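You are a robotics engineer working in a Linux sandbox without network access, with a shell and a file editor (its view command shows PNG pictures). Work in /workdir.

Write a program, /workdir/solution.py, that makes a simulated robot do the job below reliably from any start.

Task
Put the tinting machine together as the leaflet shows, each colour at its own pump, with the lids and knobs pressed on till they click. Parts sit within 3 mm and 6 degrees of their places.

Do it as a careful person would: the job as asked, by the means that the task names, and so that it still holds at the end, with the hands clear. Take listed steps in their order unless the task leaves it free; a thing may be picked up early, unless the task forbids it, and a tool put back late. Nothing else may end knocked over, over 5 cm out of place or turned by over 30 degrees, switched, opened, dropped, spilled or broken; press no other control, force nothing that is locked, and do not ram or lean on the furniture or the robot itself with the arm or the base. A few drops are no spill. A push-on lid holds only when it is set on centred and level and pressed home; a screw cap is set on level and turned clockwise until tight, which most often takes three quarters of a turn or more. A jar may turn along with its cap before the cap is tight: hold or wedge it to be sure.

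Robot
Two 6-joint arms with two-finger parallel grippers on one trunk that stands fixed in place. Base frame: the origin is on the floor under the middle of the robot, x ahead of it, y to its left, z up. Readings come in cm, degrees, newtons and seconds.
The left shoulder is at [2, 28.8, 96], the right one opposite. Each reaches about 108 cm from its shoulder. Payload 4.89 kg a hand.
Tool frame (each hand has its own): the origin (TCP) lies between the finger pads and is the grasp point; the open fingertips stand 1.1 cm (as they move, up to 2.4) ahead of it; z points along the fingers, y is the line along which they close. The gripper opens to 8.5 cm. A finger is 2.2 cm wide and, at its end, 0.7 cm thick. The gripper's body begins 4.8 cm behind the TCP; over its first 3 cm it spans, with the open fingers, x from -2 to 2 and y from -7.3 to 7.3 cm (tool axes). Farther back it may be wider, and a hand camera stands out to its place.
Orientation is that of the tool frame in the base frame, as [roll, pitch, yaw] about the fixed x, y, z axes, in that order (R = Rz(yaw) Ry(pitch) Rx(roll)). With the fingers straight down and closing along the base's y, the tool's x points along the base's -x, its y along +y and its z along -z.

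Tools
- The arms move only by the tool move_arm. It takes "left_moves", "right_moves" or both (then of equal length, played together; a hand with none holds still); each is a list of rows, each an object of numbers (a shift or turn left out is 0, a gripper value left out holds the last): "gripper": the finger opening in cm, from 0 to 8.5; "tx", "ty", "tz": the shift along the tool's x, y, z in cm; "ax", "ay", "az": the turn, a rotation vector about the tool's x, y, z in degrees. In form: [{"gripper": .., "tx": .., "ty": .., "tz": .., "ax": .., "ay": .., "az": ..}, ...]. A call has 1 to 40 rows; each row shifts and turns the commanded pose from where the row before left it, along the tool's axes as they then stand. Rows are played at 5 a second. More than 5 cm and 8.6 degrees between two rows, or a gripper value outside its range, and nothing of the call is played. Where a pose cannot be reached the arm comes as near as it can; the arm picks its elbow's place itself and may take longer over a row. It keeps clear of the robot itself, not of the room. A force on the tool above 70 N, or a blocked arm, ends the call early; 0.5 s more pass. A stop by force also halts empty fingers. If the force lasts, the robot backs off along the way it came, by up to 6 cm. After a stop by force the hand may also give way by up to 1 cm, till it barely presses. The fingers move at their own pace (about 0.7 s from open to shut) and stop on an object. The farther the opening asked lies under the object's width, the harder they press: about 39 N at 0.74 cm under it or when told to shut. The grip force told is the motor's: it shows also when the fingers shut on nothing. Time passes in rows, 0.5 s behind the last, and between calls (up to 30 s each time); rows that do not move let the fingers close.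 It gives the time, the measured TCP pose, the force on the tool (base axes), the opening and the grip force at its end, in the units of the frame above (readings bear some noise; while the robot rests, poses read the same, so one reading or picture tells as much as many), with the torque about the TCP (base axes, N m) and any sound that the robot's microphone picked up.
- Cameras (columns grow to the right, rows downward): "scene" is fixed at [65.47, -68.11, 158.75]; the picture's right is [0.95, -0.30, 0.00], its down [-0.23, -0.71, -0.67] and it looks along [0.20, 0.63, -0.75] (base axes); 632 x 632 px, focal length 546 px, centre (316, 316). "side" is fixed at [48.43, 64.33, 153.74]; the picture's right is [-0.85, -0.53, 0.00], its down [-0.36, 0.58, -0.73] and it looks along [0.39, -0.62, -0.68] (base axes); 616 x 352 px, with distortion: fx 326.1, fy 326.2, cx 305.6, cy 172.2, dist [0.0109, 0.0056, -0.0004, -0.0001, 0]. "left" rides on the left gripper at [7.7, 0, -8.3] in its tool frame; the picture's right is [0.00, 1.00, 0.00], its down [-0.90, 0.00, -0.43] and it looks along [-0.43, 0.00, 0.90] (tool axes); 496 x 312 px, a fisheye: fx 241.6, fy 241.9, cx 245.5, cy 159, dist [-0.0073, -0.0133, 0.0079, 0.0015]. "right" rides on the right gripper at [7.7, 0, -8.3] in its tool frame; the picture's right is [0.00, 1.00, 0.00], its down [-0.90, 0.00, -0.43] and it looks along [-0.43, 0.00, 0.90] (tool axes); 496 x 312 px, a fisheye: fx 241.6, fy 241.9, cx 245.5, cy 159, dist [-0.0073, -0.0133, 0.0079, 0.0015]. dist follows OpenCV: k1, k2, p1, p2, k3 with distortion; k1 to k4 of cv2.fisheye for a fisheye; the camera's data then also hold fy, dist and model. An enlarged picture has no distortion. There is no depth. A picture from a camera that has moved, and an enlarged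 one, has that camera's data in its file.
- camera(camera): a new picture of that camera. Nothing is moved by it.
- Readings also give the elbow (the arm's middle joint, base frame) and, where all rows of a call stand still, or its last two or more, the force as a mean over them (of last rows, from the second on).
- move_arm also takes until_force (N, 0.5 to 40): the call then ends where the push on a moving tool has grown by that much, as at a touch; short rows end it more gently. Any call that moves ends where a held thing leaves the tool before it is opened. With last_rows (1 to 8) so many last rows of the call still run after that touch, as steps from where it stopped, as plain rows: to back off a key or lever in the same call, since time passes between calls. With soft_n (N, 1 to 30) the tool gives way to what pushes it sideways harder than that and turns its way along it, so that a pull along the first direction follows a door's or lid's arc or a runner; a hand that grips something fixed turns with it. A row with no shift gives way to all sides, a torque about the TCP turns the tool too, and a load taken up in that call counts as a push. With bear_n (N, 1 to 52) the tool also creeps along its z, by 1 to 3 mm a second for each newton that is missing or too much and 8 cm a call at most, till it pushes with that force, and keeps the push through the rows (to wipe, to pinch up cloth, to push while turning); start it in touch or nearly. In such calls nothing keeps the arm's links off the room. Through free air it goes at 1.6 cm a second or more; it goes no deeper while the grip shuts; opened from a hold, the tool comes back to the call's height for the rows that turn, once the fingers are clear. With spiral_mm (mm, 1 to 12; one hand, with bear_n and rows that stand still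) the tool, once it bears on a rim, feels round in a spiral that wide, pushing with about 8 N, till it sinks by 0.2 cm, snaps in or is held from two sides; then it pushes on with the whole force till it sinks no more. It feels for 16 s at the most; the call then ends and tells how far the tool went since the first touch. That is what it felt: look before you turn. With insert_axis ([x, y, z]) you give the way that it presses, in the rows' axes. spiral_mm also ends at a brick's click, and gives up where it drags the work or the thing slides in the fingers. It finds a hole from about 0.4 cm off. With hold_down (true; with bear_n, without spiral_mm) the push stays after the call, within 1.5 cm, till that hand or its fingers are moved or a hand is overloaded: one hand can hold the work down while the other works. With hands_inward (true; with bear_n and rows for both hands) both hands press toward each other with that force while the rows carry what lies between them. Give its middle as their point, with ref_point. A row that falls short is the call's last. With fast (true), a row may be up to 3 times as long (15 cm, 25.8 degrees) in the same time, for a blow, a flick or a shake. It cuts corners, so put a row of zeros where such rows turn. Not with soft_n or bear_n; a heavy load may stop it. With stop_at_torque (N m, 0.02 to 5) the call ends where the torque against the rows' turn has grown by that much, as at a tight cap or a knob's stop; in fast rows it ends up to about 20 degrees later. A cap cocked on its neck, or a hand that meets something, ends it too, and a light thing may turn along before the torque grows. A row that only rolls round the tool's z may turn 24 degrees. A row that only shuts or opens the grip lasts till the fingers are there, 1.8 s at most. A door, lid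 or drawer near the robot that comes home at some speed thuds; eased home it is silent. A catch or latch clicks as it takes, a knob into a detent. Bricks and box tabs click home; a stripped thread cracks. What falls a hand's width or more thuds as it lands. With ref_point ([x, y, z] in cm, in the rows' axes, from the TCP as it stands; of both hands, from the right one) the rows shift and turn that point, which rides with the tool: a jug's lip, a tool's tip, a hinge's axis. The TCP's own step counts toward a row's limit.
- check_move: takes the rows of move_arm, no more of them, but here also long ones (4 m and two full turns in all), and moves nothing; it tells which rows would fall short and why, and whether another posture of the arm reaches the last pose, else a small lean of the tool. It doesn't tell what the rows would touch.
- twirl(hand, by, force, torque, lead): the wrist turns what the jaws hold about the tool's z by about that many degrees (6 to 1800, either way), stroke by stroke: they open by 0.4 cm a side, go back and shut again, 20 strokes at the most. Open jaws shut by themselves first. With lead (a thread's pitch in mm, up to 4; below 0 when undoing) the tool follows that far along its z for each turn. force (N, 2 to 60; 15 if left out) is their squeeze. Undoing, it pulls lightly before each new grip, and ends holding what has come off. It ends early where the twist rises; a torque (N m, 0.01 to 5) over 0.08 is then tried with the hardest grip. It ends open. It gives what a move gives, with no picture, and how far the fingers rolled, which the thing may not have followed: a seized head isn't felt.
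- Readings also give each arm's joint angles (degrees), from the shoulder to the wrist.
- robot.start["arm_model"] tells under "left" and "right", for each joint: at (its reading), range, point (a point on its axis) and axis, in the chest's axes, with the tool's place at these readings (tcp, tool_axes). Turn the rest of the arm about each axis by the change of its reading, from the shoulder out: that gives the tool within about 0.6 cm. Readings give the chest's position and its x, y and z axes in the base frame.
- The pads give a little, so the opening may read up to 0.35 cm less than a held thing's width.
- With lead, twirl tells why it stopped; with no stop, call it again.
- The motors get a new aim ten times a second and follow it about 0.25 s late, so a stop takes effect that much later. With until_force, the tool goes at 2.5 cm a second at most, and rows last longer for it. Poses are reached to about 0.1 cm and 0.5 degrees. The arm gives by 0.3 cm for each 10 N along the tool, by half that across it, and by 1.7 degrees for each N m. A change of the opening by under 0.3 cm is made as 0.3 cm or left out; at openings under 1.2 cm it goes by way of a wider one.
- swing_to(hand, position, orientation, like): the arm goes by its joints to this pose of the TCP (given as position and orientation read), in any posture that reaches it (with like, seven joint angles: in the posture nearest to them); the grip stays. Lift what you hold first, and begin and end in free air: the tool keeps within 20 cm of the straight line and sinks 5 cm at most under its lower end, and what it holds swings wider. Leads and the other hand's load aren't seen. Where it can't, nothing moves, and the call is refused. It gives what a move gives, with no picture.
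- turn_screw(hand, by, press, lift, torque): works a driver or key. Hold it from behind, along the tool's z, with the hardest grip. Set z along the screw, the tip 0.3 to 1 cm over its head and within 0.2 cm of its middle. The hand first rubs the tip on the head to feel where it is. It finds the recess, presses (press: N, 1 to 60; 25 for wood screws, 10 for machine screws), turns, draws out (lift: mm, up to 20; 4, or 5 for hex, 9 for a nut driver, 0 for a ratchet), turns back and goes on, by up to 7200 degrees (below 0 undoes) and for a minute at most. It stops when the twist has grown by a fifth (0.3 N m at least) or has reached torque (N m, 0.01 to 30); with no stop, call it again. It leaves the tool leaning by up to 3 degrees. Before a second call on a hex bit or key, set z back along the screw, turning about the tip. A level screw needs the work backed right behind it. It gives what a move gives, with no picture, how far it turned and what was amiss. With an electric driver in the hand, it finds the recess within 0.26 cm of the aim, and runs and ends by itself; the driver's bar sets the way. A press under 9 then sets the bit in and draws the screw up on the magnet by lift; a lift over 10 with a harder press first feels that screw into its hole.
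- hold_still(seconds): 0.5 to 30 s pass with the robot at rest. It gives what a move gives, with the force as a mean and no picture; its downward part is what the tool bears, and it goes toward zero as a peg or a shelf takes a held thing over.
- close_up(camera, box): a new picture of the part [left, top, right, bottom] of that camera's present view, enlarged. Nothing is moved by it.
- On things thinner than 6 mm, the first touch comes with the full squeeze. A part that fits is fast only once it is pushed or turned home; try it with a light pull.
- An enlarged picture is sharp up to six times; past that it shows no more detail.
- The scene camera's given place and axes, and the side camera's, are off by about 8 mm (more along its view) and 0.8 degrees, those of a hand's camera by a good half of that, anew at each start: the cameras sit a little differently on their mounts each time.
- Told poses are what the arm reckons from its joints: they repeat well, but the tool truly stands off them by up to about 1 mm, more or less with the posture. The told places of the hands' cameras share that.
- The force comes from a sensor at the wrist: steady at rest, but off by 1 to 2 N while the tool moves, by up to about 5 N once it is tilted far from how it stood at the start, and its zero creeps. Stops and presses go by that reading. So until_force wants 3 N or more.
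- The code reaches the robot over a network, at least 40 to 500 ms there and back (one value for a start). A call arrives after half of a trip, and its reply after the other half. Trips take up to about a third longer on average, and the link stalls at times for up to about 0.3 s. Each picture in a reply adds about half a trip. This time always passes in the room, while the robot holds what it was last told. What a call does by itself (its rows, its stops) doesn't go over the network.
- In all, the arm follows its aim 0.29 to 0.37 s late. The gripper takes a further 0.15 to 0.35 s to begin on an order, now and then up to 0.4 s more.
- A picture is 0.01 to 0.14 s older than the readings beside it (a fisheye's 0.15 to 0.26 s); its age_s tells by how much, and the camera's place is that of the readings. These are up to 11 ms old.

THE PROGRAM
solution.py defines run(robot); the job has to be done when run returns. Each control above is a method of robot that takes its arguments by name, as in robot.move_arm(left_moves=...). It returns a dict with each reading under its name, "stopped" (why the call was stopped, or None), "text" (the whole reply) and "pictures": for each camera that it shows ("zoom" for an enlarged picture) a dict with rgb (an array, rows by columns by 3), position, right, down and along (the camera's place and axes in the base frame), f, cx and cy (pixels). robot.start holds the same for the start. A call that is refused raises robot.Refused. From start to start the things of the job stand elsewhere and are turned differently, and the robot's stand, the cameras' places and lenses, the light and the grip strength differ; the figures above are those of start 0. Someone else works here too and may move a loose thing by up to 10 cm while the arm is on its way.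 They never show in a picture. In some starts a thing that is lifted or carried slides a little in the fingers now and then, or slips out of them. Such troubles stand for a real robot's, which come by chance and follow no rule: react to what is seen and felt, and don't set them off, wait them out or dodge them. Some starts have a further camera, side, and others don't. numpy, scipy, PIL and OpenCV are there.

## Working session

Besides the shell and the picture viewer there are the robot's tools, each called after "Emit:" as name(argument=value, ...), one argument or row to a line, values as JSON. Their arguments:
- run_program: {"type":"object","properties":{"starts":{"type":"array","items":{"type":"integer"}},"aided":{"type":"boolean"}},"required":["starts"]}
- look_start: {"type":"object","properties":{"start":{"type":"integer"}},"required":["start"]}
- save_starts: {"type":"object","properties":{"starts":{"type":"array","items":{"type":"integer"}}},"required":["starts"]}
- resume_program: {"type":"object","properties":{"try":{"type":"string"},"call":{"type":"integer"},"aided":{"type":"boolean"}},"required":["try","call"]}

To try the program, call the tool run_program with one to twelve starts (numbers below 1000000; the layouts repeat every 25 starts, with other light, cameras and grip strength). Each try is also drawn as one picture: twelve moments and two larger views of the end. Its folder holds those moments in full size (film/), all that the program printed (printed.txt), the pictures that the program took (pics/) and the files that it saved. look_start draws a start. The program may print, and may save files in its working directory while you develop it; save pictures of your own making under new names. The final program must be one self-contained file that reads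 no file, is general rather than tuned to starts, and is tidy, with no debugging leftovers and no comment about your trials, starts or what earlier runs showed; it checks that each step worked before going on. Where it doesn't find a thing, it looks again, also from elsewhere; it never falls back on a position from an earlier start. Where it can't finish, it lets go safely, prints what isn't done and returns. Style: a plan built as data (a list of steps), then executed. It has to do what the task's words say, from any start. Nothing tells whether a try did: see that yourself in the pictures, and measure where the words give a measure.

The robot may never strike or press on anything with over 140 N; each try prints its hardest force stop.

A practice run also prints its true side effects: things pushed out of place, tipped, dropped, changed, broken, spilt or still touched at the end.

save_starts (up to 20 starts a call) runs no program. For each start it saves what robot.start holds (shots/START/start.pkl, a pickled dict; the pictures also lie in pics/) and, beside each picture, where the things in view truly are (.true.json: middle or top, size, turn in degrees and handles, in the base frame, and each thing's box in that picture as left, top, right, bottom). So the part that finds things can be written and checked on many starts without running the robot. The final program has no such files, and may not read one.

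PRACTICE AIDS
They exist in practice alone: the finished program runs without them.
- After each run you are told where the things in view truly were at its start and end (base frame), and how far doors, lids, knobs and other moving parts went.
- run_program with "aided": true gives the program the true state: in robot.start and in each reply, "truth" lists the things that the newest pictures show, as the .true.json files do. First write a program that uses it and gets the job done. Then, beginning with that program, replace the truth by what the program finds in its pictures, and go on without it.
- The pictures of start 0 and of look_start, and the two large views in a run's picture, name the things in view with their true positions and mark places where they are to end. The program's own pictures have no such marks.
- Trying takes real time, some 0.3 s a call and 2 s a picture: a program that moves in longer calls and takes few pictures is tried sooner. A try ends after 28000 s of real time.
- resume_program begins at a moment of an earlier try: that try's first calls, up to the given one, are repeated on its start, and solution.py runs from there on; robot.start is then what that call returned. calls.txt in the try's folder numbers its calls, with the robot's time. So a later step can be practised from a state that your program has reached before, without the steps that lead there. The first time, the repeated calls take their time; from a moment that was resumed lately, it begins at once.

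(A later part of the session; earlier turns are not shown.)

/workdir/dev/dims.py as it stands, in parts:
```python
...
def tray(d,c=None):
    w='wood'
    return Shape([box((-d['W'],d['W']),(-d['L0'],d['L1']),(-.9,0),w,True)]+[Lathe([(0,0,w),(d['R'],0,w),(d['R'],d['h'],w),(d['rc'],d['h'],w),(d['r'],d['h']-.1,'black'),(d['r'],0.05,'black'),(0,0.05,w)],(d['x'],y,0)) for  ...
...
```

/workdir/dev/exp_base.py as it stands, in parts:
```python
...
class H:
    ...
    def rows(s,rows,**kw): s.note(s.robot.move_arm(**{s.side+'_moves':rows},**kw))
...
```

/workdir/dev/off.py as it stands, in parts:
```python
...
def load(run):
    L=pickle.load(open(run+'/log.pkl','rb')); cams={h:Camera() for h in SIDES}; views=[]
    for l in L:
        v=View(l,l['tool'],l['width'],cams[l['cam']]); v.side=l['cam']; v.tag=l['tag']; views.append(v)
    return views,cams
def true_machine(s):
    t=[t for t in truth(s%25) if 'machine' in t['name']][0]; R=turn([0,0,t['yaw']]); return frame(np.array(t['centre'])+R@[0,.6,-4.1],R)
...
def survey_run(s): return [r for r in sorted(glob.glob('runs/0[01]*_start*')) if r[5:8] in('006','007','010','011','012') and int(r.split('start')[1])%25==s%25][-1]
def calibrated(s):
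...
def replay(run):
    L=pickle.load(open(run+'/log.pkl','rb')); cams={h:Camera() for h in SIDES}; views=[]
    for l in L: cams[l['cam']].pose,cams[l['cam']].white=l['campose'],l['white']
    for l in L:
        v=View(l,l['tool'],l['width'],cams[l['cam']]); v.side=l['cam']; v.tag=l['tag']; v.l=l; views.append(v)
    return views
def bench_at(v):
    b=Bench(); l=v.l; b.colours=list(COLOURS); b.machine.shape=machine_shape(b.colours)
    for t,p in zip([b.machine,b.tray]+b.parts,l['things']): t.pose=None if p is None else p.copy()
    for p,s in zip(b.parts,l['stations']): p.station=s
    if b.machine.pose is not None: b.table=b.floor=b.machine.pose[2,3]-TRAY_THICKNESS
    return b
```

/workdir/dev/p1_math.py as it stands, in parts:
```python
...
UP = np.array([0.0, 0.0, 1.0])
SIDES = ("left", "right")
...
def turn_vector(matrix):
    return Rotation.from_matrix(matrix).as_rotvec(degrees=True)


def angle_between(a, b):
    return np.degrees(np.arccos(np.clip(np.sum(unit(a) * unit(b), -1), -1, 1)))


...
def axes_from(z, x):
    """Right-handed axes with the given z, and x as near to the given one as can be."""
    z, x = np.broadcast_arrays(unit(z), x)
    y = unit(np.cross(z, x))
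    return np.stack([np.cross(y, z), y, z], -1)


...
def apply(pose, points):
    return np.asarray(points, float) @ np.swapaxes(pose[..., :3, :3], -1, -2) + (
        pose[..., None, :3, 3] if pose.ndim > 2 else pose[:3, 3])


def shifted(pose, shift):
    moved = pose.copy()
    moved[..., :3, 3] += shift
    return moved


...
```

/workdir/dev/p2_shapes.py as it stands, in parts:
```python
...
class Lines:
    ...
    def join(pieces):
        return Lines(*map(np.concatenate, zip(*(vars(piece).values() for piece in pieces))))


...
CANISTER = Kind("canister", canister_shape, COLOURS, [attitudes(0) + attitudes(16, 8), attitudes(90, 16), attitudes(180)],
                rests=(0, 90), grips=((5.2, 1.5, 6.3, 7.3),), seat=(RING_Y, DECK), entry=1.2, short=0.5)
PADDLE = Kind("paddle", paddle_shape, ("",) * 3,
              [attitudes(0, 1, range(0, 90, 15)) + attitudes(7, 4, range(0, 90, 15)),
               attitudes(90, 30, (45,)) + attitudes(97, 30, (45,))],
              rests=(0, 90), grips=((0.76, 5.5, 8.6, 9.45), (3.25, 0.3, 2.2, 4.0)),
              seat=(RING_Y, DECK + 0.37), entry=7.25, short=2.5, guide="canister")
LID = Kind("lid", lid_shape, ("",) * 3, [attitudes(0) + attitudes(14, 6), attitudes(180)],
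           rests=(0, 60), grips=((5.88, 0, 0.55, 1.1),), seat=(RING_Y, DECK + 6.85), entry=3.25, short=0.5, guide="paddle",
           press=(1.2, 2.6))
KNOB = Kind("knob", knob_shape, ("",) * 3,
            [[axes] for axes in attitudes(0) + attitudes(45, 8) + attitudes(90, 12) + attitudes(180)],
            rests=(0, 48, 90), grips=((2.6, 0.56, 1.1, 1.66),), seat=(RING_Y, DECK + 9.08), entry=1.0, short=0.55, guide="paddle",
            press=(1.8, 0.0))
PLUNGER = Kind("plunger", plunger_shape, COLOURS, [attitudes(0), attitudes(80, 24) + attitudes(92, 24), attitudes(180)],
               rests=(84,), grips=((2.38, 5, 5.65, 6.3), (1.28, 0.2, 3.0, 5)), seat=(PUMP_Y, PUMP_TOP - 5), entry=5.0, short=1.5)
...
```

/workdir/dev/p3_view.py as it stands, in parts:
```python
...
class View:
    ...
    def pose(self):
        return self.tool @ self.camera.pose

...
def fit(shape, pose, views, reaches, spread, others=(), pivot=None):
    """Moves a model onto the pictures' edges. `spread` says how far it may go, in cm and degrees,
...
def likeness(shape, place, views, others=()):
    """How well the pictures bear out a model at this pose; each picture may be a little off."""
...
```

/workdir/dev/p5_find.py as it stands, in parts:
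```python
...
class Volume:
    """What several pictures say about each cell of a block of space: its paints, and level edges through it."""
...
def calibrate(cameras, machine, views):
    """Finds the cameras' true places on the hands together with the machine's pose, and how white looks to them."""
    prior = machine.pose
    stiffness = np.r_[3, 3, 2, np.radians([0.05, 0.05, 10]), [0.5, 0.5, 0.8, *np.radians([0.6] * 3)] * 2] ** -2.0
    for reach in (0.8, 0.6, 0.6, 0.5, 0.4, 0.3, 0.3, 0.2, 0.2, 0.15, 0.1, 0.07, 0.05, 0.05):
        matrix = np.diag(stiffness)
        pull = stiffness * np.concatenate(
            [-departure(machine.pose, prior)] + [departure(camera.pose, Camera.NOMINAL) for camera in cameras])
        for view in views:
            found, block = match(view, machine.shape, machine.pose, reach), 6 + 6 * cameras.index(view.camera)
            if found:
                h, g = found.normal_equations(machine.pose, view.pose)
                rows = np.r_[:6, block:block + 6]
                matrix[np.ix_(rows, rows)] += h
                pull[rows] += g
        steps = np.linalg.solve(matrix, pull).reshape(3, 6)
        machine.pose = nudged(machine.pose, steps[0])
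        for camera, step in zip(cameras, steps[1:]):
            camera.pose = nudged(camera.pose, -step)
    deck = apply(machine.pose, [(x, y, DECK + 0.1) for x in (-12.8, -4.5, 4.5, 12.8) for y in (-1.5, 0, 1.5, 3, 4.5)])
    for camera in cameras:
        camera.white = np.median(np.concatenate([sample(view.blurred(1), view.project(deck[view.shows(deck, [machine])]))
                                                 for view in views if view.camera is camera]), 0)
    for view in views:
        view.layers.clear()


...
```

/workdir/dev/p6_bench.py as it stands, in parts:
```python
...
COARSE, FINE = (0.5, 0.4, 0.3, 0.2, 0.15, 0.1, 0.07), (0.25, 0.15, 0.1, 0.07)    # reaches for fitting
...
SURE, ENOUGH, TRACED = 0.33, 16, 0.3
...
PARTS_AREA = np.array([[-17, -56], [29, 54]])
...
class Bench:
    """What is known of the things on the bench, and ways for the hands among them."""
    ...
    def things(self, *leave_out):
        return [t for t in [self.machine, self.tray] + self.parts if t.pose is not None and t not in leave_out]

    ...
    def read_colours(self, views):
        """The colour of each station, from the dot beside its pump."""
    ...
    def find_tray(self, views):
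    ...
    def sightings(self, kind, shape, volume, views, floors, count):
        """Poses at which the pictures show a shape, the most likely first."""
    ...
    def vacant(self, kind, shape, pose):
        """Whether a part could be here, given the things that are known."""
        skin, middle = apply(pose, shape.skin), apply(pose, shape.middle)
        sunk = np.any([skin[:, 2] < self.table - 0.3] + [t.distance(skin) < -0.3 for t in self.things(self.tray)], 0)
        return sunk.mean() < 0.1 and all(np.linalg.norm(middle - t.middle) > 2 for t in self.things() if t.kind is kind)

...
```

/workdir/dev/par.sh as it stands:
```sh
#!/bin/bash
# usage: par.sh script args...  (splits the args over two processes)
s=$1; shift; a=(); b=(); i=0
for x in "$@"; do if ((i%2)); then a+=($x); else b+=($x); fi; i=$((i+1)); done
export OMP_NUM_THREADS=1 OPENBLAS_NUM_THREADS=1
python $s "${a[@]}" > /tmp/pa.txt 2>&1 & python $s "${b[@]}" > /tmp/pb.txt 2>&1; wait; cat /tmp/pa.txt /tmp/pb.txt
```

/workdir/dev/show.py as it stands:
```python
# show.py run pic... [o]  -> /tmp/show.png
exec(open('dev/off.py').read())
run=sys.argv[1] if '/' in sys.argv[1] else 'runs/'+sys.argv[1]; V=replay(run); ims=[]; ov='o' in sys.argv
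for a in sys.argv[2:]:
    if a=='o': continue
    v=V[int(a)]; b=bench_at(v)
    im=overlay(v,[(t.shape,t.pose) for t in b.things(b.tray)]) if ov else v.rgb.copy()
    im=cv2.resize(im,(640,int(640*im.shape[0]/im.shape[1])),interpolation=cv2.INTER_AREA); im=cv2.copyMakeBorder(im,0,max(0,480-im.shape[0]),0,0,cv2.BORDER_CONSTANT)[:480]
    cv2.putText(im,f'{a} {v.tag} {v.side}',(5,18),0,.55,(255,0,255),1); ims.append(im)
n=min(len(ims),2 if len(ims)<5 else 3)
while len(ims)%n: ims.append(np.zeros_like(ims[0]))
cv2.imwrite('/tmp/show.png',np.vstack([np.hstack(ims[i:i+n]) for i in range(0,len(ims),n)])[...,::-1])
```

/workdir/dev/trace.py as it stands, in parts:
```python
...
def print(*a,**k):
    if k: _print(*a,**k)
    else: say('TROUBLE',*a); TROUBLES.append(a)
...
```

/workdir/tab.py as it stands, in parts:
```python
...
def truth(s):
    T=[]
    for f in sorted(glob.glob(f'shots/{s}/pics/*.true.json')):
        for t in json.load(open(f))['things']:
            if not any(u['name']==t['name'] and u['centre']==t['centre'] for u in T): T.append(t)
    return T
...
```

```bash
cd /workdir; cat /tmp/t8.out | cut -c1-200; echo; cat > dev/tr.sh <<'EOF'
#!/bin/bash
# tr.sh run from_clock [to_clock]
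awk -v a=${2:-0} -v b=${3:-99999} '$1+0>=a && $1+0<=b || $1+0==0' runs/$1/trace.txt | sed -e 's/stopped in row//; s/(\(left\|right\) hand): the force on the tool changed by as mu[ch]*//; s/move_arm //; s/until_force/uf/; s/heard None //' -e 's/  */ /g' -e 's/\[ /[/g' | cut -c1-${W:-170}
EOF
chmod +x dev/tr.sh; dev/tr.sh 014_start7 330
```

```text
1 31s doubts 6 
3 54s doubts 6 
5 38s doubts 5 
7 126s doubts 6 
9 37s doubts 3 
11 37s doubts 7 
13 35s doubts 9  paddle t7 d0.30 dt-0 n4?
15 37s doubts 8 
17 28s doubts 6 
19 29s doubts 6 
22 29s doubts 9 
24 28s doubts 8  knob t0 d0.45 dt1 n2? |  knob t0 d0.39 dt3 n4?
0 32s doubts 8 
2 49s doubts 6 
4 43s doubts 8 red canister t0 d0.40 dt0 n4? | MISSING blue plunger
6 130s doubts 8 blue plunger t0 d0.31 dt1 n4?
Traceback (most recent call last):
  File "/workdir/dev/t8.py", line 14, in <module>
    for s in sys.argv[1:]: world(int(s))
                           ~~~~~^^^^^^^^
  File "/workdir/dev/t8.py", line 3, in world
    b,views=calibrated(s); M=b.machine; t1=time.time(); m=b.tray.pose[:3,3]
            ~~~~~~~~~~^^^
  File "<string>", line 22, in calibrated
  File "<string>", line 20, in survey_run
IndexError: list index out of range

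 337.8 {'uf': 6} STOP 7 F [-0.3, -0.1, 0.7] at [79.81, 1.95, 94.61]
 337.8 short 0.12 {'search': False} F [-0.3 -0.1 0.7] lateral [0.07 0.02]
 342.0 mounted e0.41 p0.21 ev19 off [0.03 0.01 0.35] tilt 0.7 err [-0.15 0.02 0.09] tilt 0.0/0 pic 47
 345.1 mounted e0.60 p0.61 ev20 off [0.04 0.12 0.17] tilt 0.5 err [-0.15 0.02 0.09] tilt 0.0/0 pic 48
 345.1 pick paddle [83.4 -18. 85.8] t0 right cost 1.3 w0.76 th0 lean0 station 9.0
 348.4 hover e0.65 p0.95 ev56 moved [-0.02 0.04 0. ] err [0.02 0.01 0.1 ] tilt 0.0/0 pic 49
 357.8 width 0.79 F [0.1 0.1 0.2]
 362.8 hold e0.60 p0.78 ev43 foot moved [-0.03 -0.07 0.09] swung 0.4 err [-0.02 -0.03 0.15] tilt 0.4/0 pic 50
 362.8 seat moved [0.02 -0.01 0.01]
 381.8 {'uf': 6} STOP 7 F [0.2, 0.1, 0.5] at [79.94, -6.95, 94.46]
 381.8 short 0.10 {'search': False} F [0.2 0.1 0.5] lateral [-0.06 0.01]
 385.7 mounted e0.41 p0.24 ev21 off [-0.08 0.03 0.33] tilt 0.3 err [0.06 -0.07 0.09] tilt 0.0/0 pic 51
 385.7 locate lid [68.37 43.31 81.45]
 399.8 located [68.37 43.35 81.39] err [-0.03 0.05 -0.01] tilt 12.5/13 pic 54
 399.8 pick lid [68.4 43.4 81.4] t12 left cost 2.6 w5.88 th10 lean3 station -9.0
 405.6 hover e0.66 p0.97 ev56 moved [0.03 0.01 0. ] err [-0. 0.06 -0.01] tilt 12.7/13 pic 55
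 418.4 width 5.88 F [-0.8 -0.2 -0.1]
 425.7 hold e0.44 p0.31 ev34 foot moved [0.03 0.02 0.01] swung 0.7 err [0.02 0.06 -0.01] tilt 0.5/1 pic 56
 425.7 seat moved [-0.04 0.03 0.01]
 439.3 {'uf': 6} STOP 6 F [-0.5, -0.2, 1.0] at [80.1, 10.98, 92.65]
 439.3 short 0.12 {'search': False} F [-0.5 -0.2 1. ] lateral [0.03 -0.01]
 449.5 {'uf': 4} STOP 11 F [-0.3, -0.2, 1.4] at [80.53, 10.91, 94.25]
 453.9 {'uf': 36} STOP None heard snap F [-3.1, 3.0, 25.6] at [80.64, 10.95, 94.11]
 455.4 {} STOP 5 (left hand): the held thing left the tool; the comman F [-0.6, -0.7, -0.5] at [80.49, 10.87, 95.77]
 457.7 pressed
 457.7 mounted e0.63 p0.77 ev51 off [0.08 -0.02 0.01] tilt 0.5 err [-0.1 0.11 0.07] tilt 0.0/0 pic 57
 457.7 pick lid [70.2 30.2 81.7] t0 left cost 2.7 w5.88 th-0 lean0 station 0.0
 461.7 hover e0.63 p0.96 ev59 moved [0.01 0.03 0. ] err [0.02 0.04 0.09] tilt 0.0/0 pic 58
 469.7 width 5.88 F [-0.6 -0.2 0.1]
 475.8 hold e0.50 p0.64 ev39 foot moved [0.08 -0.01 -0.1 ] swung 1.2 err [0.15 0. -0.05] tilt 1.3/0 pic 59
 475.8 seat moved [0.2 0.06 0.01]
 492.4 {'uf': 6} STOP 6 F [-0.6, -0.8, 1.4] at [79.82, 2.12, 92.82]
 492.4 short 0.05 {'search': False} F [-0.6 -0.8 1.4] lateral [-0.03 0.02]
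 503.4 {'uf': 4} STOP 11 F [-0.7, -0.4, 1.3] at [80.49, 1.77, 94.24]
 507.6 {'uf': 36} STOP None heard snap F [-1.9, 0.3, 21.9] at [80.59, 1.72, 94.05]
 512.0 pressed
 512.0 mounted e0.60 p0.85 ev48 off [0.05 -0.01 0.07] tilt 0.1 err [-0.07 0.01 0.07] tilt 0.0/0 pic 60
 512.0 pick lid [71.8 20.8 81.7] t0 left cost 3.7 w5.88 th10 lean10 station 9.0
 516.2 hover e0.63 p0.99 ev55 moved [-0.04 -0. -0. ] err [0.01 0.02 0.09] tilt 0.0/0 pic 61
 525.9 width 5.83 F [-1.1 -0.7 1.2]
 532.0 hold e0.47 p0.52 ev36 foot moved [0.11 -0.02 -0.08] swung 0.9 err [0.11 -0.02 0.02] tilt 0.7/1 pic 62
 532.0 seat moved [0.02 0.11 0.03]
 544.4 {'uf': 6} STOP 7 F [-0.2, -0.6, 1.0] at [79.46, -6.74, 93.03]
 544.4 short 0.08 {'search': False} F [-0.2 -0.6 1. ] lateral [0. 0.02]
 555.5 {'uf': 4} STOP 11 F [-0.2, -0.3, 1.2] at [80.42, -7.25, 94.25]
 559.7 {'uf': 36} STOP None heard snap F [-5.1, 0.3, 22.3] at [80.52, -7.36, 94.11]
 564.0 pressed
 564.0 mounted e0.67 p0.91 ev53 off [0.06 0.01 0.03] tilt 0.5 err [-0.07 0.02 0.07] tilt 0.0/0 pic 63
 564.0 pick knob [67.6 -35.3 81.8] t0 right cost 1.3 w2.6 th10 lean10 station -9.0
 574.3 hover e0.01 p0.01 ev-10 moved [0. 0. 0.] err [-5.35 -2.8 0.04] tilt 0.0/0 pic 64
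 574.3 TROUBLE mount knob 1 of 3: the part is not where it was
 577.3 locate knob [67.55 -35.3 81.84]
 585.2 located [72.99 -32.56 81.85] err [0.09 -0.06 0.05] tilt 0.0/0 pic 67
 585.2 pick knob [68.9 -29.3 81.8] t0 right cost 1.3 w2.6 th10 lean10 station -9.0
 589.9 hover e0.56 p0.98 ev23 moved [-0.02 0.02 0. ] err [0.03 0.02 0.04] tilt 0.0/0 pic 68
 602.5 width 2.56 F [0.4 0. 0.1]
 609.2 hold e0.62 p0.97 ev18 foot moved [-0.08 -0.03 0.12] swung 0.0 err [-0.03 0.05 0.17] tilt 0.3/0 pic 69
 609.2 seat moved [0.09 0.02 0.02]
 624.2 {'uf': 6} STOP 6 F [0.2, 0.2, 0.9] at [79.61, 10.83, 95.79]
 624.2 short 0.20 {'search': False} F [0.2 0.2 0.9] lateral [-0.07 -0.06]
 634.5 {'uf': 4} STOP 10 F [0.1, -0.1, 0.8] at [79.98, 11.13, 97.18]
 637.9 {'uf': 36} STOP None heard snap F [-3.0, -1.6, 21.0] at [80.1, 11.27, 97.02]
 642.3 pressed
 642.3 mounted e0.54 p0.98 ev24 off [0.04 -0.03 0.16] tilt 0.9 err [-0.05 0.02 0.05] tilt 0.0/0 pic 70
 642.3 pick knob [69.5 -20.6 81.8] t0 right cost 0.9 w2.6 th-0 lean0 station 0.0
 647.0 hover e0.59 p0.97 ev25 moved [-0.02 -0.03 0. ] err [0.04 -0.02 0.04] tilt 0.0/0 pic 71
 657.0 width 2.52 F [0. 0.3 0.2]
 663.2 hold e0.49 p0.99 ev16 foot moved [0.01 -0.01 0.12] swung 1.0 err [0. 0.04 0.08] tilt 0.8/0 pic 72
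 663.2 seat moved [0.13 0.02 0.02]
 678.2 {'uf': 6} STOP 6 F [-0.1, 0.0, 1.5] at [80.03, 2.08, 95.65]
 678.2 short 0.18 {'search': False} F [-0.1 0. 1.5] lateral [0.02 0.02]
 692.2 {'uf': 4} STOP 11 F [-0.1, -0.4, 0.7] at [80.49, 2.27, 97.11]
 695.8 {'uf': 36} STOP None heard snap F [-2.9, -3.2, 23.1] at [80.61, 2.3, 96.94]
 700.2 pressed
 700.2 mounted e0.52 p0.98 ev22 off [0.03 0.04 0.23] tilt 1.0 err [-0.08 -0.08 0.05] tilt 0.0/0 pic 73
 700.2 pick knob [73. -32.6 81.8] t0 right cost 0.8 w2.6 th-0 lean0 station 9.0
 705.1 hover e0.65 p0.98 ev26 moved [-0. 0. 0.] err [0.09 -0.06 0.05] tilt 0.0/0 pic 74
 714.5 width 2.59 F [0.1 -0.6 0.4]
 720.6 hold e0.47 p0.98 ev16 foot moved [0.1 0.03 -0.06] swung 1.0 err [0.18 0.11 0.01] tilt 1.0/1 pic 75
 720.6 seat moved [0.1 0.09 -0.01]
 732.7 {'uf': 6} STOP 6 F [0.0, -0.7, 1.5] at [79.97, -6.84, 95.71]
 732.7 short 0.02 {'search': False} F [0. -0.7 1.5] lateral [0.06 0.04]
 743.9 {'uf': 4} STOP 10 F [-0.3, -0.3, 0.7] at [80.5, -6.71, 97.12]
 747.4 {'uf': 36} STOP None heard snap F [-1.6, -2.0, 23.7] at [80.62, -6.72, 96.94]
 752.0 pressed
 752.0 mounted e0.50 p0.98 ev20 off [-0.03 0.02 0.19] tilt 0.5 err [-0.05 -0.07 0.05] tilt 0.0/0 pic 76
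 752.0 locate yellow plunger [85.87 -39.7 83.35]
 761.0 located [85.79 -39.68 83.35] err [-0.01 0.02 0.05] tilt 0.0/0 pic 79
 761.0 locate blue plunger [88.67 7.92 83.35]
 778.4 located [88.61 7.91 83.34] err [0.01 0.01 0.04] tilt 0.0/0 pic 82
 778.4 pick red plunger [66.8 -14.4 84.2] t0 right cost 2.3 w2.38 th0 lean0 station -9.0
 790.0 hover e0.68 p0.70 ev41 moved [0.02 0. 0. ] err [0.06 0.01 0.05] tilt 0.0/0 pic 83
 799.5 width 2.4 F [0. -0.3 -0.1]
 805.4 hold e0.66 p0.90 ev38 foot moved [0.05 0.05 -0.1 ] swung 0.5 err [0.11 0.09 -0.1 ] tilt 0.6/1 pic 84
 805.4 seat moved [-0.03 -0.04 -0.05]
 820.6 short -0.04 {'search': False} F [2.1 2. 4.7] lateral [-0. -0.02]
 825.4 mounted e0.77 p0.70 ev28 off [-0.01 -0.02 0.01] tilt 0.4 err [0.04 0.09 0.07] tilt 0.0/0 pic 85
 825.4 pick yellow plunger [85.8 -39.7 83.4] t0 right cost 2.3 w2.38 th-0 lean0 station 0.0
 830.7 hover e0.61 p0.70 ev36 moved [0.03 -0.03 0.05] err [0.02 -0.01 0.1 ] tilt 0.2/0 pic 86
 841.9 width 2.4 F [0.4 -0.4 0.3]
 848.8 hold e0.58 p0.93 ev35 foot moved [-0.02 0.03 -0.11] swung 0.3 err [0.05 0.04 -0.02] tilt 0.7/1 pic 87
 848.8 seat moved [0.03 0.01 -0.06]
 861.9 {'uf': 6} STOP 7 F [0.4, -0.4, 0.5] at [73.42, 2.0, 91.67]
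 861.9 short -0.02 {'search': False} F [0.4 -0.4 0.5] lateral [-0.07 -0.01]
 866.0 mounted e0.73 p0.70 ev27 off [-0.03 -0.02 0.13] tilt 0.6 err [0.07 -0. 0.07] tilt 0.0/0 pic 88
 866.0 pick blue plunger [88.6 7.9 83.3] t0 left cost 3.3 w2.38 th10 lean10 station 9.0
 878.3 hover e0.60 p0.88 ev38 moved [0.01 0.01 0.02] err [0.02 0.02 0.06] tilt 0.6/0 pic 89
 887.8 width 2.4 F [-0.5 -0.7 -0.4]
 893.7 hold e0.65 p0.98 ev39 foot moved [0.01 0.02 -0.02] swung 0.1 err [0.07 0.04 0.02] tilt 0.1/1 pic 90
 893.7 seat moved [0.02 0.06 -0. ]
 909.9 {'uf': 6} STOP 7 F [-0.3, -0.5, 0.4] at [73.1, -6.81, 91.82]
 909.9 short -0.01 {'search': False} F [-0.3 -0.5 0.4] lateral [-0.06 -0.01]
 914.0 mounted e0.75 p0.70 ev28 off [-0.03 0.04 -0. ] tilt 0.5 err [0.06 0.06 0.07] tilt 0.0/0 pic 91
```

```bash
cd /workdir; dev/tr.sh 014_start6 60 520; echo; grep -n "plunger\|TROUBLE" runs/014_start21/trace.txt | head -12 | cut -c1-170
```

```text
 63.8 locate red canister [83.14 26.7 84.62]
 101.2 located [82.97 26.69 84.63] err [-0.03 -0.01 -0.17] tilt 0.0/1 pic 23
 101.2 locate blue canister [83.7 38.46 84.86]
 109.9 located [83.64 38.49 84.72] err [0.04 -0.01 -0.08] tilt 1.7/2 pic 26
 109.9 pick yellow canister [64.1 23.4 84.6] t0 left cost 0.1 w5.2 th0 lean0 station 0.0
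 114.5 hover e0.60 p0.97 ev78 moved [-0.08 -0.04 0. ] err [-0.01 0. -0.07] tilt 0.0/0 pic 27
 125.6 width 5.19 F [0.2 0.5 0.7]
 130.7 hold e0.58 p0.97 ev56 foot moved [0. 0.02 0.06] swung 0.5 err [-0.07 0.09 -0.01] tilt 0.2/0 pic 28
 130.7 seat moved [-0. 0.04 -0. ]
 141.7 {'uf': 6} STOP 7 F [0.4, 0.7, 1.5] at [76.69, 6.94, 90.48]
 141.7 short 0.01 {'search': False} F [0.4 0.7 1.5] lateral [0.02 0.01]
 145.4 mounted e0.50 p0.83 ev53 off [0.04 -0.01 -0.07] tilt 0.2 err [-0.11 0.05 0.02] tilt 0.0/0 pic 29
 145.4 pick blue canister [83.6 38.5 84.7] t2 left cost 0.2 w5.2 th-0 lean2 station 9.0
 148.7 hover e0.54 p0.98 ev74 moved [-0.03 -0.01 -0.04] err [0.01 -0.02 -0.11] tilt 2.0/2 pic 30
 159.6 width 5.12 F [-0.1 0.3 0.3]
 165.4 hold e0.66 p0.98 ev60 foot moved [-0.05 0.09 0.08] swung 0.3 err [-0. 0.13 0.01] tilt 0.3/1 pic 31
 165.4 seat moved [0.02 -0.01 0.07]
 174.9 {'uf': 6} STOP 7 F [-0.6, 0.3, 0.9] at [67.65, 7.8, 90.13]
 174.9 short 0.01 {'search': False} F [-0.6 0.3 0.9] lateral [-0.02 0.01]
 178.7 mounted e0.76 p0.98 ev84 off [-0.03 0. 0.13] tilt 0.7 err [-0.05 0.08 -0.08] tilt 0.0/0 pic 32
 178.7 pick red canister [83. 26.7 84.6] t0 left cost 0.2 w5.2 th0 lean0 station -9.0
 181.8 hover e0.52 p0.95 ev66 moved [0.02 -0.03 -0.06] err [-0.01 -0.04 -0.22] tilt 1.7/1 pic 33
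 192.9 width 5.17 F [0.4 0.4 0.7]
 198.5 hold e0.60 p0.98 ev55 foot moved [-0.07 0.13 0.21] swung 0.3 err [-0.01 0.08 0.06] tilt 0.3/0 pic 34
 198.5 seat moved [-0.01 0.06 -0. ]
 208.8 {'uf': 6} STOP 8 F [-0.4, 1.0, 2.0] at [85.69, 6.05, 89.91]
 208.8 short -0.04 {'search': False} F [-0.4 1. 2. ] lateral [0.02 0.01]
 212.5 mounted e0.66 p0.97 ev74 off [-0.01 -0. -0.02] tilt 0.3 err [-0.04 0.12 0.12] tilt 0.0/0 pic 35
 212.5 locate paddle [84.82 -11.27 85.62]
 226.7 located [84.73 -11.26 85.61] err [0.03 0.04 0.11] tilt 6.1/7 pic 38
 226.7 pick paddle [68. -16.9 85.7] t0 right cost 2.5 w0.76 th20 lean20 station -9.0
 231.0 hover e0.66 p0.82 ev49 moved [-0.02 0.04 -0. ] err [0.06 0.01 -0.03] tilt 0.0/0 pic 39
 240.8 width 0.8 F [0.9 -0.5 -1.4]
 246.4 hold e0.54 p0.93 ev36 foot moved [-0.03 0.02 0.05] swung 0.6 err [-0. 0.05 0.03] tilt 0.8/0 pic 40
 246.4 seat moved [0.14 -0.09 -0.01]
 263.2 short -0.10 {'search': False} F [0.1 -0.4 4.2] lateral [-0.03 -0.01]
 267.2 mounted e0.41 p0.28 ev13 off [0.04 -0.08 0.12] tilt 0.8 err [-0.04 0.09 0.04] tilt 0.0/0 pic 41
 267.2 pick paddle [78.1 -2.3 85.7] t0 right cost 1.8 w0.76 th10 lean10 station 0.0
 269.1 hover e0.69 p0.77 ev58 moved [0.05 0.03 -0. ] err [0.03 0.01 -0.03] tilt 0.0/0 pic 42
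 280.0 width 0.8 F [0.6 0.1 -0.6]
 284.5 hold e0.56 p0.93 ev39 foot moved [-0.06 -0.04 0.15] swung 0.8 err [-0.08 -0.06 0.09] tilt 0.6/0 pic 43
 284.5 seat moved [0.06 0.01 0.02]
 297.3 {'uf': 6} STOP 7 F [0.2, -0.1, 0.3] at [76.71, 6.99, 94.29]
 297.3 short 0.09 {'search': False} F [0.2 -0.1 0.3] lateral [-0. 0.05]
 300.8 mounted e0.49 p0.13 ev21 off [0.01 -0.02 0.38] tilt 0.9 err [-0.12 -0.04 -0.06] tilt 0.0/0 pic 44
 303.6 mounted e0.54 p0.53 ev19 off [-0.09 0.15 0.11] tilt 0.8 err [-0.12 -0.04 -0.06] tilt 0.0/0 pic 45
 303.6 pick paddle [84.7 -11.3 85.6] t6 right cost 1.4 w0.76 th0 lean6 station 9.0
 306.4 hover e0.62 p0.95 ev56 moved [-0.02 0.01 0.02] err [0.01 0.04 0.13] tilt 6.2/7 pic 46
 316.0 width 0.8 F [-0.1 0.4 0.8]
 321.1 hold e0.55 p0.87 ev37 foot moved [-0.1 -0.16 0.18] swung 0.8 err [-0.13 -0.04 0.28] tilt 1.1/1 pic 47
 321.1 seat moved [0.12 -0.03 0.01]
 333.7 {'uf': 6} STOP 4 F [0.0, 0.2, 1.0] at [67.92, 7.84, 94.46]
 333.7 short 0.36 {'search': False} F [0. 0.2 1. ] lateral [-0.03 -0.01]
 337.6 mounted e0.44 p0.21 ev19 off [-0.02 0.15 0.44] tilt 1.4 err [-0.01 -0.03 -0.06] tilt 0.0/0 pic 48
 340.6 mounted e0.48 p0.50 ev16 off [-0.18 0.18 0.06] tilt 1.8 err [-0.01 -0.03 -0.06] tilt 0.0/0 pic 49
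 340.6 pick lid [66.9 39.7 81.6] t0 left cost 3.1 w5.88 th0 lean0 station -9.0
 349.9 hover e0.55 p0.76 ev53 moved [-0.06 -0.06 0. ] err [0.02 -0. -0.03] tilt 0.0/0 pic 50
 359.9 width 5.92 F [0. 0.4 1.1]
 366.0 hold e0.43 p0.42 ev36 foot moved [0.02 0.03 0.05] swung 3.2 err [-0. 0.07 -0.08] tilt 3.2/0 pic 51
 366.0 seat moved [-0.09 0.03 0.02]
 370.0 hold e0.54 p0.97 ev41 foot moved [-0.01 -0.04 -0.03] swung 2.3 err [-0.06 -0.02 -0.04] tilt 2.3/3 pic 52
 370.0 seat moved [0.16 -0.09 0.02]
 370.0 TROUBLE mount lid 1 of 3: it sits badly in the hand
 382.6 {'uf': 4} STOP 20 F [-0.1, 1.0, 1.2] at [71.36, 39.29, 83.06]
 386.5 set down [71.74 39.47 80.81] t0
 387.5 locate lid [71.8 39.46 81.58]
 393.5 located [71.87 39.47 81.59] err [0.07 -0.03 -0.01] tilt 0.0/0 pic 55
 393.5 pick lid [66.9 30.9 81.6] t0 left cost 2.9 w5.88 th0 lean0 station -9.0
 397.5 hover e0.51 p0.61 ev48 moved [-0.06 -0.06 0. ] err [0.03 -0. -0.03] tilt 0.0/0 pic 56
 404.8 width 5.92 F [0.1 0.6 1.4]
 410.8 hold e0.43 p0.33 ev37 foot moved [0. 0.02 0.03] swung 2.7 err [-0.04 0.02 -0.04] tilt 2.7/0 pic 57
 410.8 seat moved [0.08 -0.01 0. ]
 414.9 hold e0.57 p0.97 ev43 foot moved [-0.01 -0.03 -0.02] swung 1.7 err [-0.02 -0.1 -0.04] tilt 1.4/2 pic 58
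 414.9 seat moved [0.11 -0.12 0.02]
 414.9 TROUBLE mount lid 1 of 3: it sits badly in the hand
 427.2 {'uf': 4} STOP 19 F [0.1, 0.2, 1.1] at [71.32, 25.48, 83.04]
 430.8 set down [71.72 25.72 80.82] t0
 431.8 locate lid [71.67 25.62 81.58]
 437.8 located [71.76 25.67 81.6 ] err [0.06 0.07 -0. ] tilt 0.0/0 pic 61
 437.8 pick lid [68.8 48.8 81.6] t0 left cost 2.9 w5.88 th0 lean0 station -9.0
 442.2 hover e0.54 p0.85 ev52 moved [-0.1 -0.04 0. ] err [0. 0. -0.02] tilt 0.0/0 pic 62
 450.4 width 5.88 F [0.4 0.4 0.2]
 456.9 hold e0.41 p0.31 ev34 foot moved [0.04 0.02 0.03] swung 3.4 err [-0. 0.05 -0.01] tilt 3.5/1 pic 63
 456.9 seat moved [0.11 -0. 0.01]
 461.1 hold e0.54 p0.97 ev40 foot moved [-0. -0.04 -0.04] swung 2.4 err [-0.04 -0.03 -0.09] tilt 2.4/3 pic 64
 461.1 seat moved [0.12 -0.14 0.03]
 461.1 TROUBLE mount lid 1 of 3: it sits badly in the hand
 473.9 {'uf': 4} STOP 19 F [-0.2, 0.0, 1.2] at [65.25, 46.73, 83.09]
 477.4 set down [65.75 46.97 80.81] t0
 478.4 locate lid [65.69 46.89 81.58]
 484.6 located [65.75 46.92 81.59] err [0.05 0.02 -0.01] tilt 0.0/0 pic 67
 484.6 pick lid [65.8 46.9 81.6] t0 left cost 2.9 w5.88 th-0 lean0 station -9.0
 487.8 hover e0.57 p0.93 ev55 moved [-0.03 -0. 0. ] err [0.02 0.01 -0.01] tilt 0.0/0 pic 68
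 495.9 width 5.88 F [-0.4 -0.1 0.6]
 502.5 hold e0.44 p0.39 ev37 foot moved [0.03 0.02 0.04] swung 3.2 err [-0.02 0.01 -0. ] tilt 3.5/0 pic 69
 502.5 seat moved [0.11 0. 0.02]
 506.9 hold e0.64 p0.93 ev48 foot moved [0.07 0.07 0.02] swung 3.1 err [0.12 -0.01 -0.01] tilt 3.4/3 pic 70
 506.9 seat moved [0.16 -0.19 0.01]
 506.9 TROUBLE mount lid 1 of 3: it sits badly in the hand

131: 698.6   locate red plunger [ 84.31 -17.28  83.32]
133: 705.3   locate blue plunger [83.92 -9.54 83.32]
134: 722.8   SEARCH EVERYWHERE ['blue plunger']
135: 765.2 TROUBLE mount plunger 1 of 3: a plunger was not found
136: 772.0   locate blue plunger False
137: 772.0   SEARCH EVERYWHERE ['blue plunger']
138: 810.7 TROUBLE mount plunger 1 of 3: a plunger was not found
139: 819.1   locate blue plunger False
140: 819.1   SEARCH EVERYWHERE ['blue plunger']
141: 856.3 TROUBLE mount plunger 1 of 3: a plunger was not found
142: 864.7   locate blue plunger False
143: 864.7   SEARCH EVERYWHERE ['blue plunger']
```

```bash
cd /workdir; sed -n 128,135p runs/014_start21/trace.txt | cut -c1-150; python3 dev/show.py 014_start21 72 73 74 75 76 77 ; cp /tmp/show.png /tmp/a.png; python3 dev/show.py 014_start6 51 52 o
```

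```text
 694.4        move_arm {'until_force': 36} STOP None heard snap F [-4.2, -1.0, 25.2] at [75.63, -16.8, 96.92]
 698.6    pressed
 698.6    mounted e0.54 p0.99 ev21 off [ 0.06 -0.01  0.25] tilt 1.0 err [-0.15  0.04  0.01] tilt 0.0/0 pic 79
 698.6   locate red plunger [ 84.31 -17.28  83.32]
 705.3    located [ 84.21 -17.19  83.32] err [0.01 0.01 0.02] tilt 0.0/0 pic 82
 705.3   locate blue plunger [83.92 -9.54 83.32]
 722.8   SEARCH EVERYWHERE ['blue plunger']
 765.2 TROUBLE mount plunger 1 of 3: a plunger was not found
```

```bash
cd /workdir; python3 dev/show.py 014_start21 83 84 85 86 87 88 ; cp /tmp/show.png /tmp/a.png; python3 dev/show.py 014_start6 51 52 o
```

```text
(no output)
```

View /tmp/a.png

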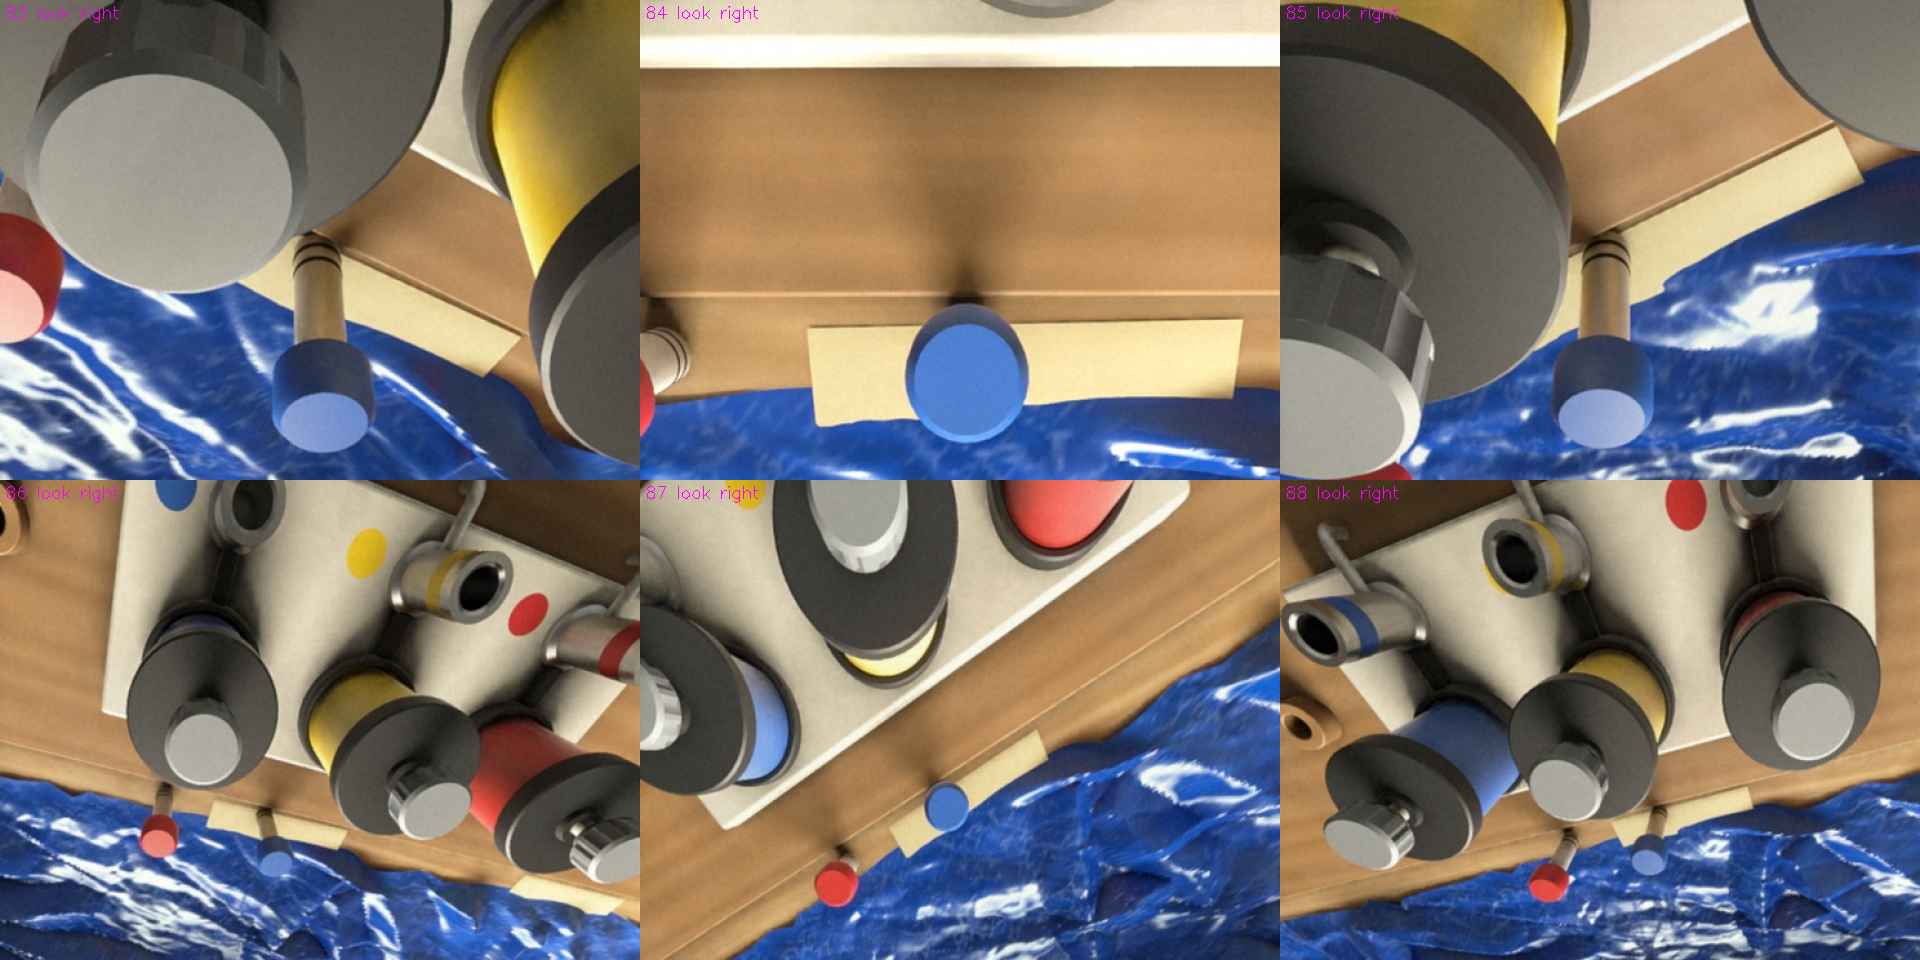

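View /tmp/show.png

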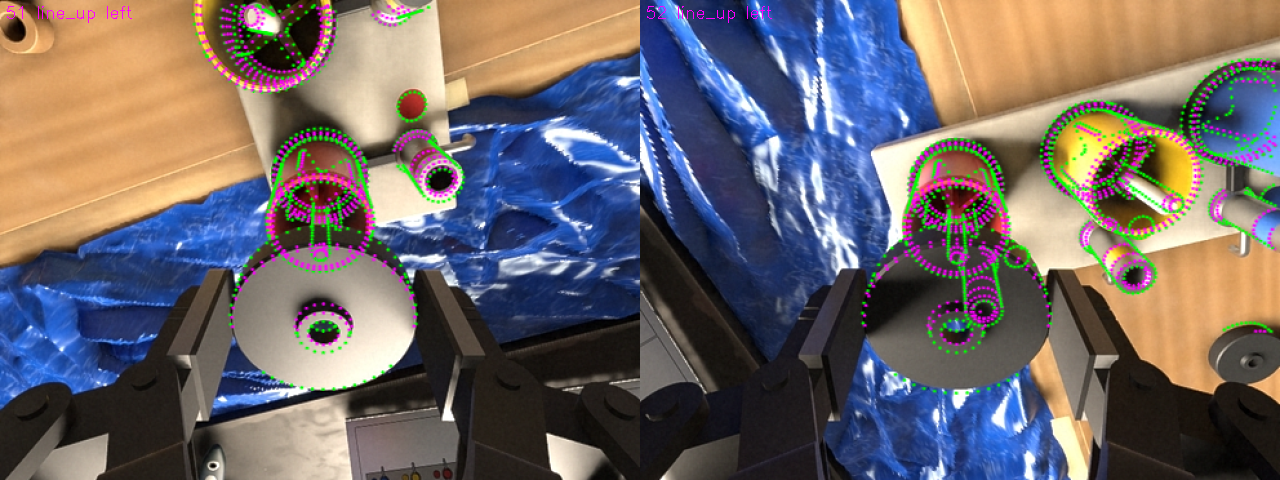

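```bash
cd /workdir; sed -i 's/np.radians(\[0.05, 0.05, 10\])/np.radians([TILT, TILT, 10])/' dev/p5_find.py; cat > dev/t22.py <<'EOF'
exec(open('dev/off.py').read())
for a in sys.argv[1:]:
    s=int(a); out=[]
    for TILT in (.05,.6):
        try: run=survey_run(s)
        except: break
        views,cams=load(run); b=Bench(); M=b.machine; M.pose=shifted(true_machine(s),[.4,-.4,0]); vs=[v for v in views if v.tag=='machine']
        calibrate([cams[h] for h in SIDES],M,vs); t=[t for t in truth(s%25) if 'machine' in t['name']][0]
        feet=apply(M.pose,[(x,y,0) for x in(-12.5,12.5) for y in (-5,5)])[:,2]
        out.append(f"tilt {turn_vector(M.pose[:3,:3].T@axes_from(UP,M.pose[:3,0]))[:2]} z {M.pose[2,3]:.2f} feet {feet.max():.2f} e{likeness(M.shape,M.pose,vs).edges:.3f}")
    else: print(s,t['tilt'],' | '.join(out),flush=True)
EOF
dev/par.sh dev/t22.py 2 6 10 24 0 1 3 4 5 7 9 12 14 18; python3 - <<'EOF'
import pickle,numpy as np
s=pickle.load(open('/workdir/shots/6/start.pkl','rb')); print(s['arm_model']['left']['range'])
EOF
```

```text
6 0 tilt [-0.   0.1] z 80.84 feet 80.86 e0.573 | tilt [0.07 0.51] z 80.79 feet 80.91 e0.580
24 1 tilt [-0.11 -0.13] z 80.93 feet 80.97 e0.580 | tilt [-0.97 -0.88] z 80.81 feet 81.09 e0.615
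1 0 tilt [0.03 0.02] z 80.91 feet 80.92 e0.625 | tilt [0.19 0.08] z 80.90 feet 80.93 e0.629
4 0 tilt [0.05 0.02] z 80.90 feet 80.91 e0.569 | tilt [0.39 0.08] z 80.88 feet 80.93 e0.576
7 0 tilt [ 0.02 -0.02] z 80.94 feet 80.95 e0.629 | tilt [ 0.17 -0.07] z 80.93 feet 80.96 e0.632
12 0 tilt [0.01 0.01] z 80.94 feet 80.95 e0.637 | tilt [0.08 0.03] z 80.94 feet 80.95 e0.638
18 0 tilt [0.03 0.03] z 80.96 feet 80.96 e0.630 | tilt [0.16 0.11] z 80.95 feet 80.99 e0.633
2 0 tilt [ 0.01 -0.01] z 80.87 feet 80.87 e0.589 | tilt [ 0.06 -0.04] z 80.87 feet 80.88 e0.590
10 0 tilt [-0.01  0.11] z 80.79 feet 80.81 e0.581 | tilt [-0.03  0.46] z 80.75 feet 80.85 e0.588
0 0 tilt [0.05 0.01] z 80.94 feet 80.94 e0.613 | tilt [0.29 0.05] z 80.92 feet 80.96 e0.618
3 0 tilt [0.02 0.  ] z 80.88 feet 80.88 e0.604 | tilt [0.24 0.01] z 80.86 feet 80.89 e0.607
5 0 tilt [0.04 0.  ] z 80.89 feet 80.89 e0.540 | tilt [0.43 0.01] z 80.87 feet 80.91 e0.548
9 0 tilt [0.02 0.03] z 80.92 feet 80.93 e0.660 | tilt [0.09 0.11] z 80.91 feet 80.95 e0.662
14 0 tilt [0.03 0.02] z 80.94 feet 80.94 e0.644 | tilt [0.21 0.07] z 80.92 feet 80.96 e0.647
[[-170.0, 170.0], [-95.0, 112.0], [0.0, 0.0], [2.0, 164.0], [-66.0, 273.0], [-170.0, 170.0], [-175.0, 175.0]]
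```

```bash
cd /workdir; sed -i 's/np.radians(\[TILT, TILT, 10\])/np.radians([0.25, 0.6, 10])/' dev/p5_find.py; cat > dev/t23.py <<'EOF'
exec(open('dev/off.py').read())
for a in sys.argv[1:]:
    s=int(a); run=survey_run(s)
    views,cams=load(run); b=Bench(); M=b.machine; M.pose=shifted(true_machine(s),[.4,-.4,0]); vs=[v for v in views if v.tag=='machine']
    calibrate([cams[h] for h in SIDES],M,vs); b.read_colours(vs); b.find_tray(views)
    p=fit(b.tray.shape,b.tray.pose,views,FINE,[1,1,.3,.01,.01,2],[M])
    print(s,f'M {M.pose[2,3]:.2f} tray {p[2,3]:.2f}',flush=True)
EOF
dev/par.sh dev/t23.py 2 6 10 24 0 1 3 4 5 7 9 12 14 18 | tr '\n' ';'
```

```text
6 M 80.79 tray 80.88;24 M 80.81 tray 80.85;1 M 80.90 tray 80.90;4 M 80.88 tray 80.92;7 M 80.93 tray 80.90;12 M 80.94 tray 80.93;18 M 80.95 tray 80.98;2 M 80.87 tray 80.85;10 M 80.75 tray 80.85;0 M 80.92 tray 80.94;3 M 80.87 tray 80.86;5 M 80.87 tray 80.94;9 M 80.91 tray 80.92;14 M 80.93 tray 80.95;
```

```bash
cd /workdir; cat >> dev/off.py <<'EOF'
def world_of(a):
    """a: layout number (old survey logs) or run name -> bench with machine and tray only, survey views, start"""
    if '_' not in a: return (*calibrated(int(a)),int(a))
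    V=replay('runs/'+a); b=bench_at(V[21])
    for p in b.parts: p.pose=None; p.station=None
    return b,V[1:21],int(a.split('start')[1])
EOF
cat > dev/t24.py <<'EOF'
exec(open('dev/off.py').read())
LIKELY=0.05; ENOUGH=0
for a in sys.argv[1:]:
    b,views,s=world_of(a); TT=truth(s%25); m=b.tray.pose[:2,3]; rows=[]
    W=pickle.load(open(f'dev/worlds/{s%25}.pkl','rb')) if '_' not in a else None
    for kind in (CANISTER,LID,PADDLE,PLUNGER,KNOB):
        vol=Volume(views,[*(m+PARTS_AREA[0]),b.table],[*(m+PARTS_AREA[1]),b.table+12.5],.4,b.things(b.tray)); keep=[]
        for colour in dict.fromkeys(kind.colours):
            ps=[p for p in b.parts if p.kind is kind and p.colour==colour]; shape=ps[0].shape
            tr=[x for x in TT if kind.name in x['name'] and colour in x['name'] and not(kind.name=='canister' and 'lid' in x['name'])]; got=set()
            for pose,like,seen in b.sightings(kind,shape,vol,views,3,2+2*len(ps)):
                c=apply(pose,shape.middle); d=[np.linalg.norm(c-x['centre']) for x in tr]; k=int(np.argmin(d))
                ok=d[k]<.7 and abs(angle_between(pose[:3,2],UP)-tr[k]['tilt'])<15
                if ok and k not in got: got.add(k); lab='T'; keep.append((ps[len(got)-1],pose))
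                elif d[k]<3 or not b.vacant(kind,shape,pose): continue
                else: lab='F'
                rows.append((a,kind.name,colour,lab,like.edges,like.paint,like.evidence,len(seen),c))
            if len(got)<len(ps): rows.append((a,kind.name,colour,'M',0,0,0,0,None))
        for p,pose in keep: p.pose=pose
    pickle.dump(rows,open(f'/tmp/fp_{a}.pkl','wb'))
EOF
timeout 570 dev/par.sh dev/t24.py 014_start21 014_start8 014_start6 014_start7 0 1 2 3 4 5 9 10 12 14; ls /tmp/fp_* | wc -l
```

```text
14
```

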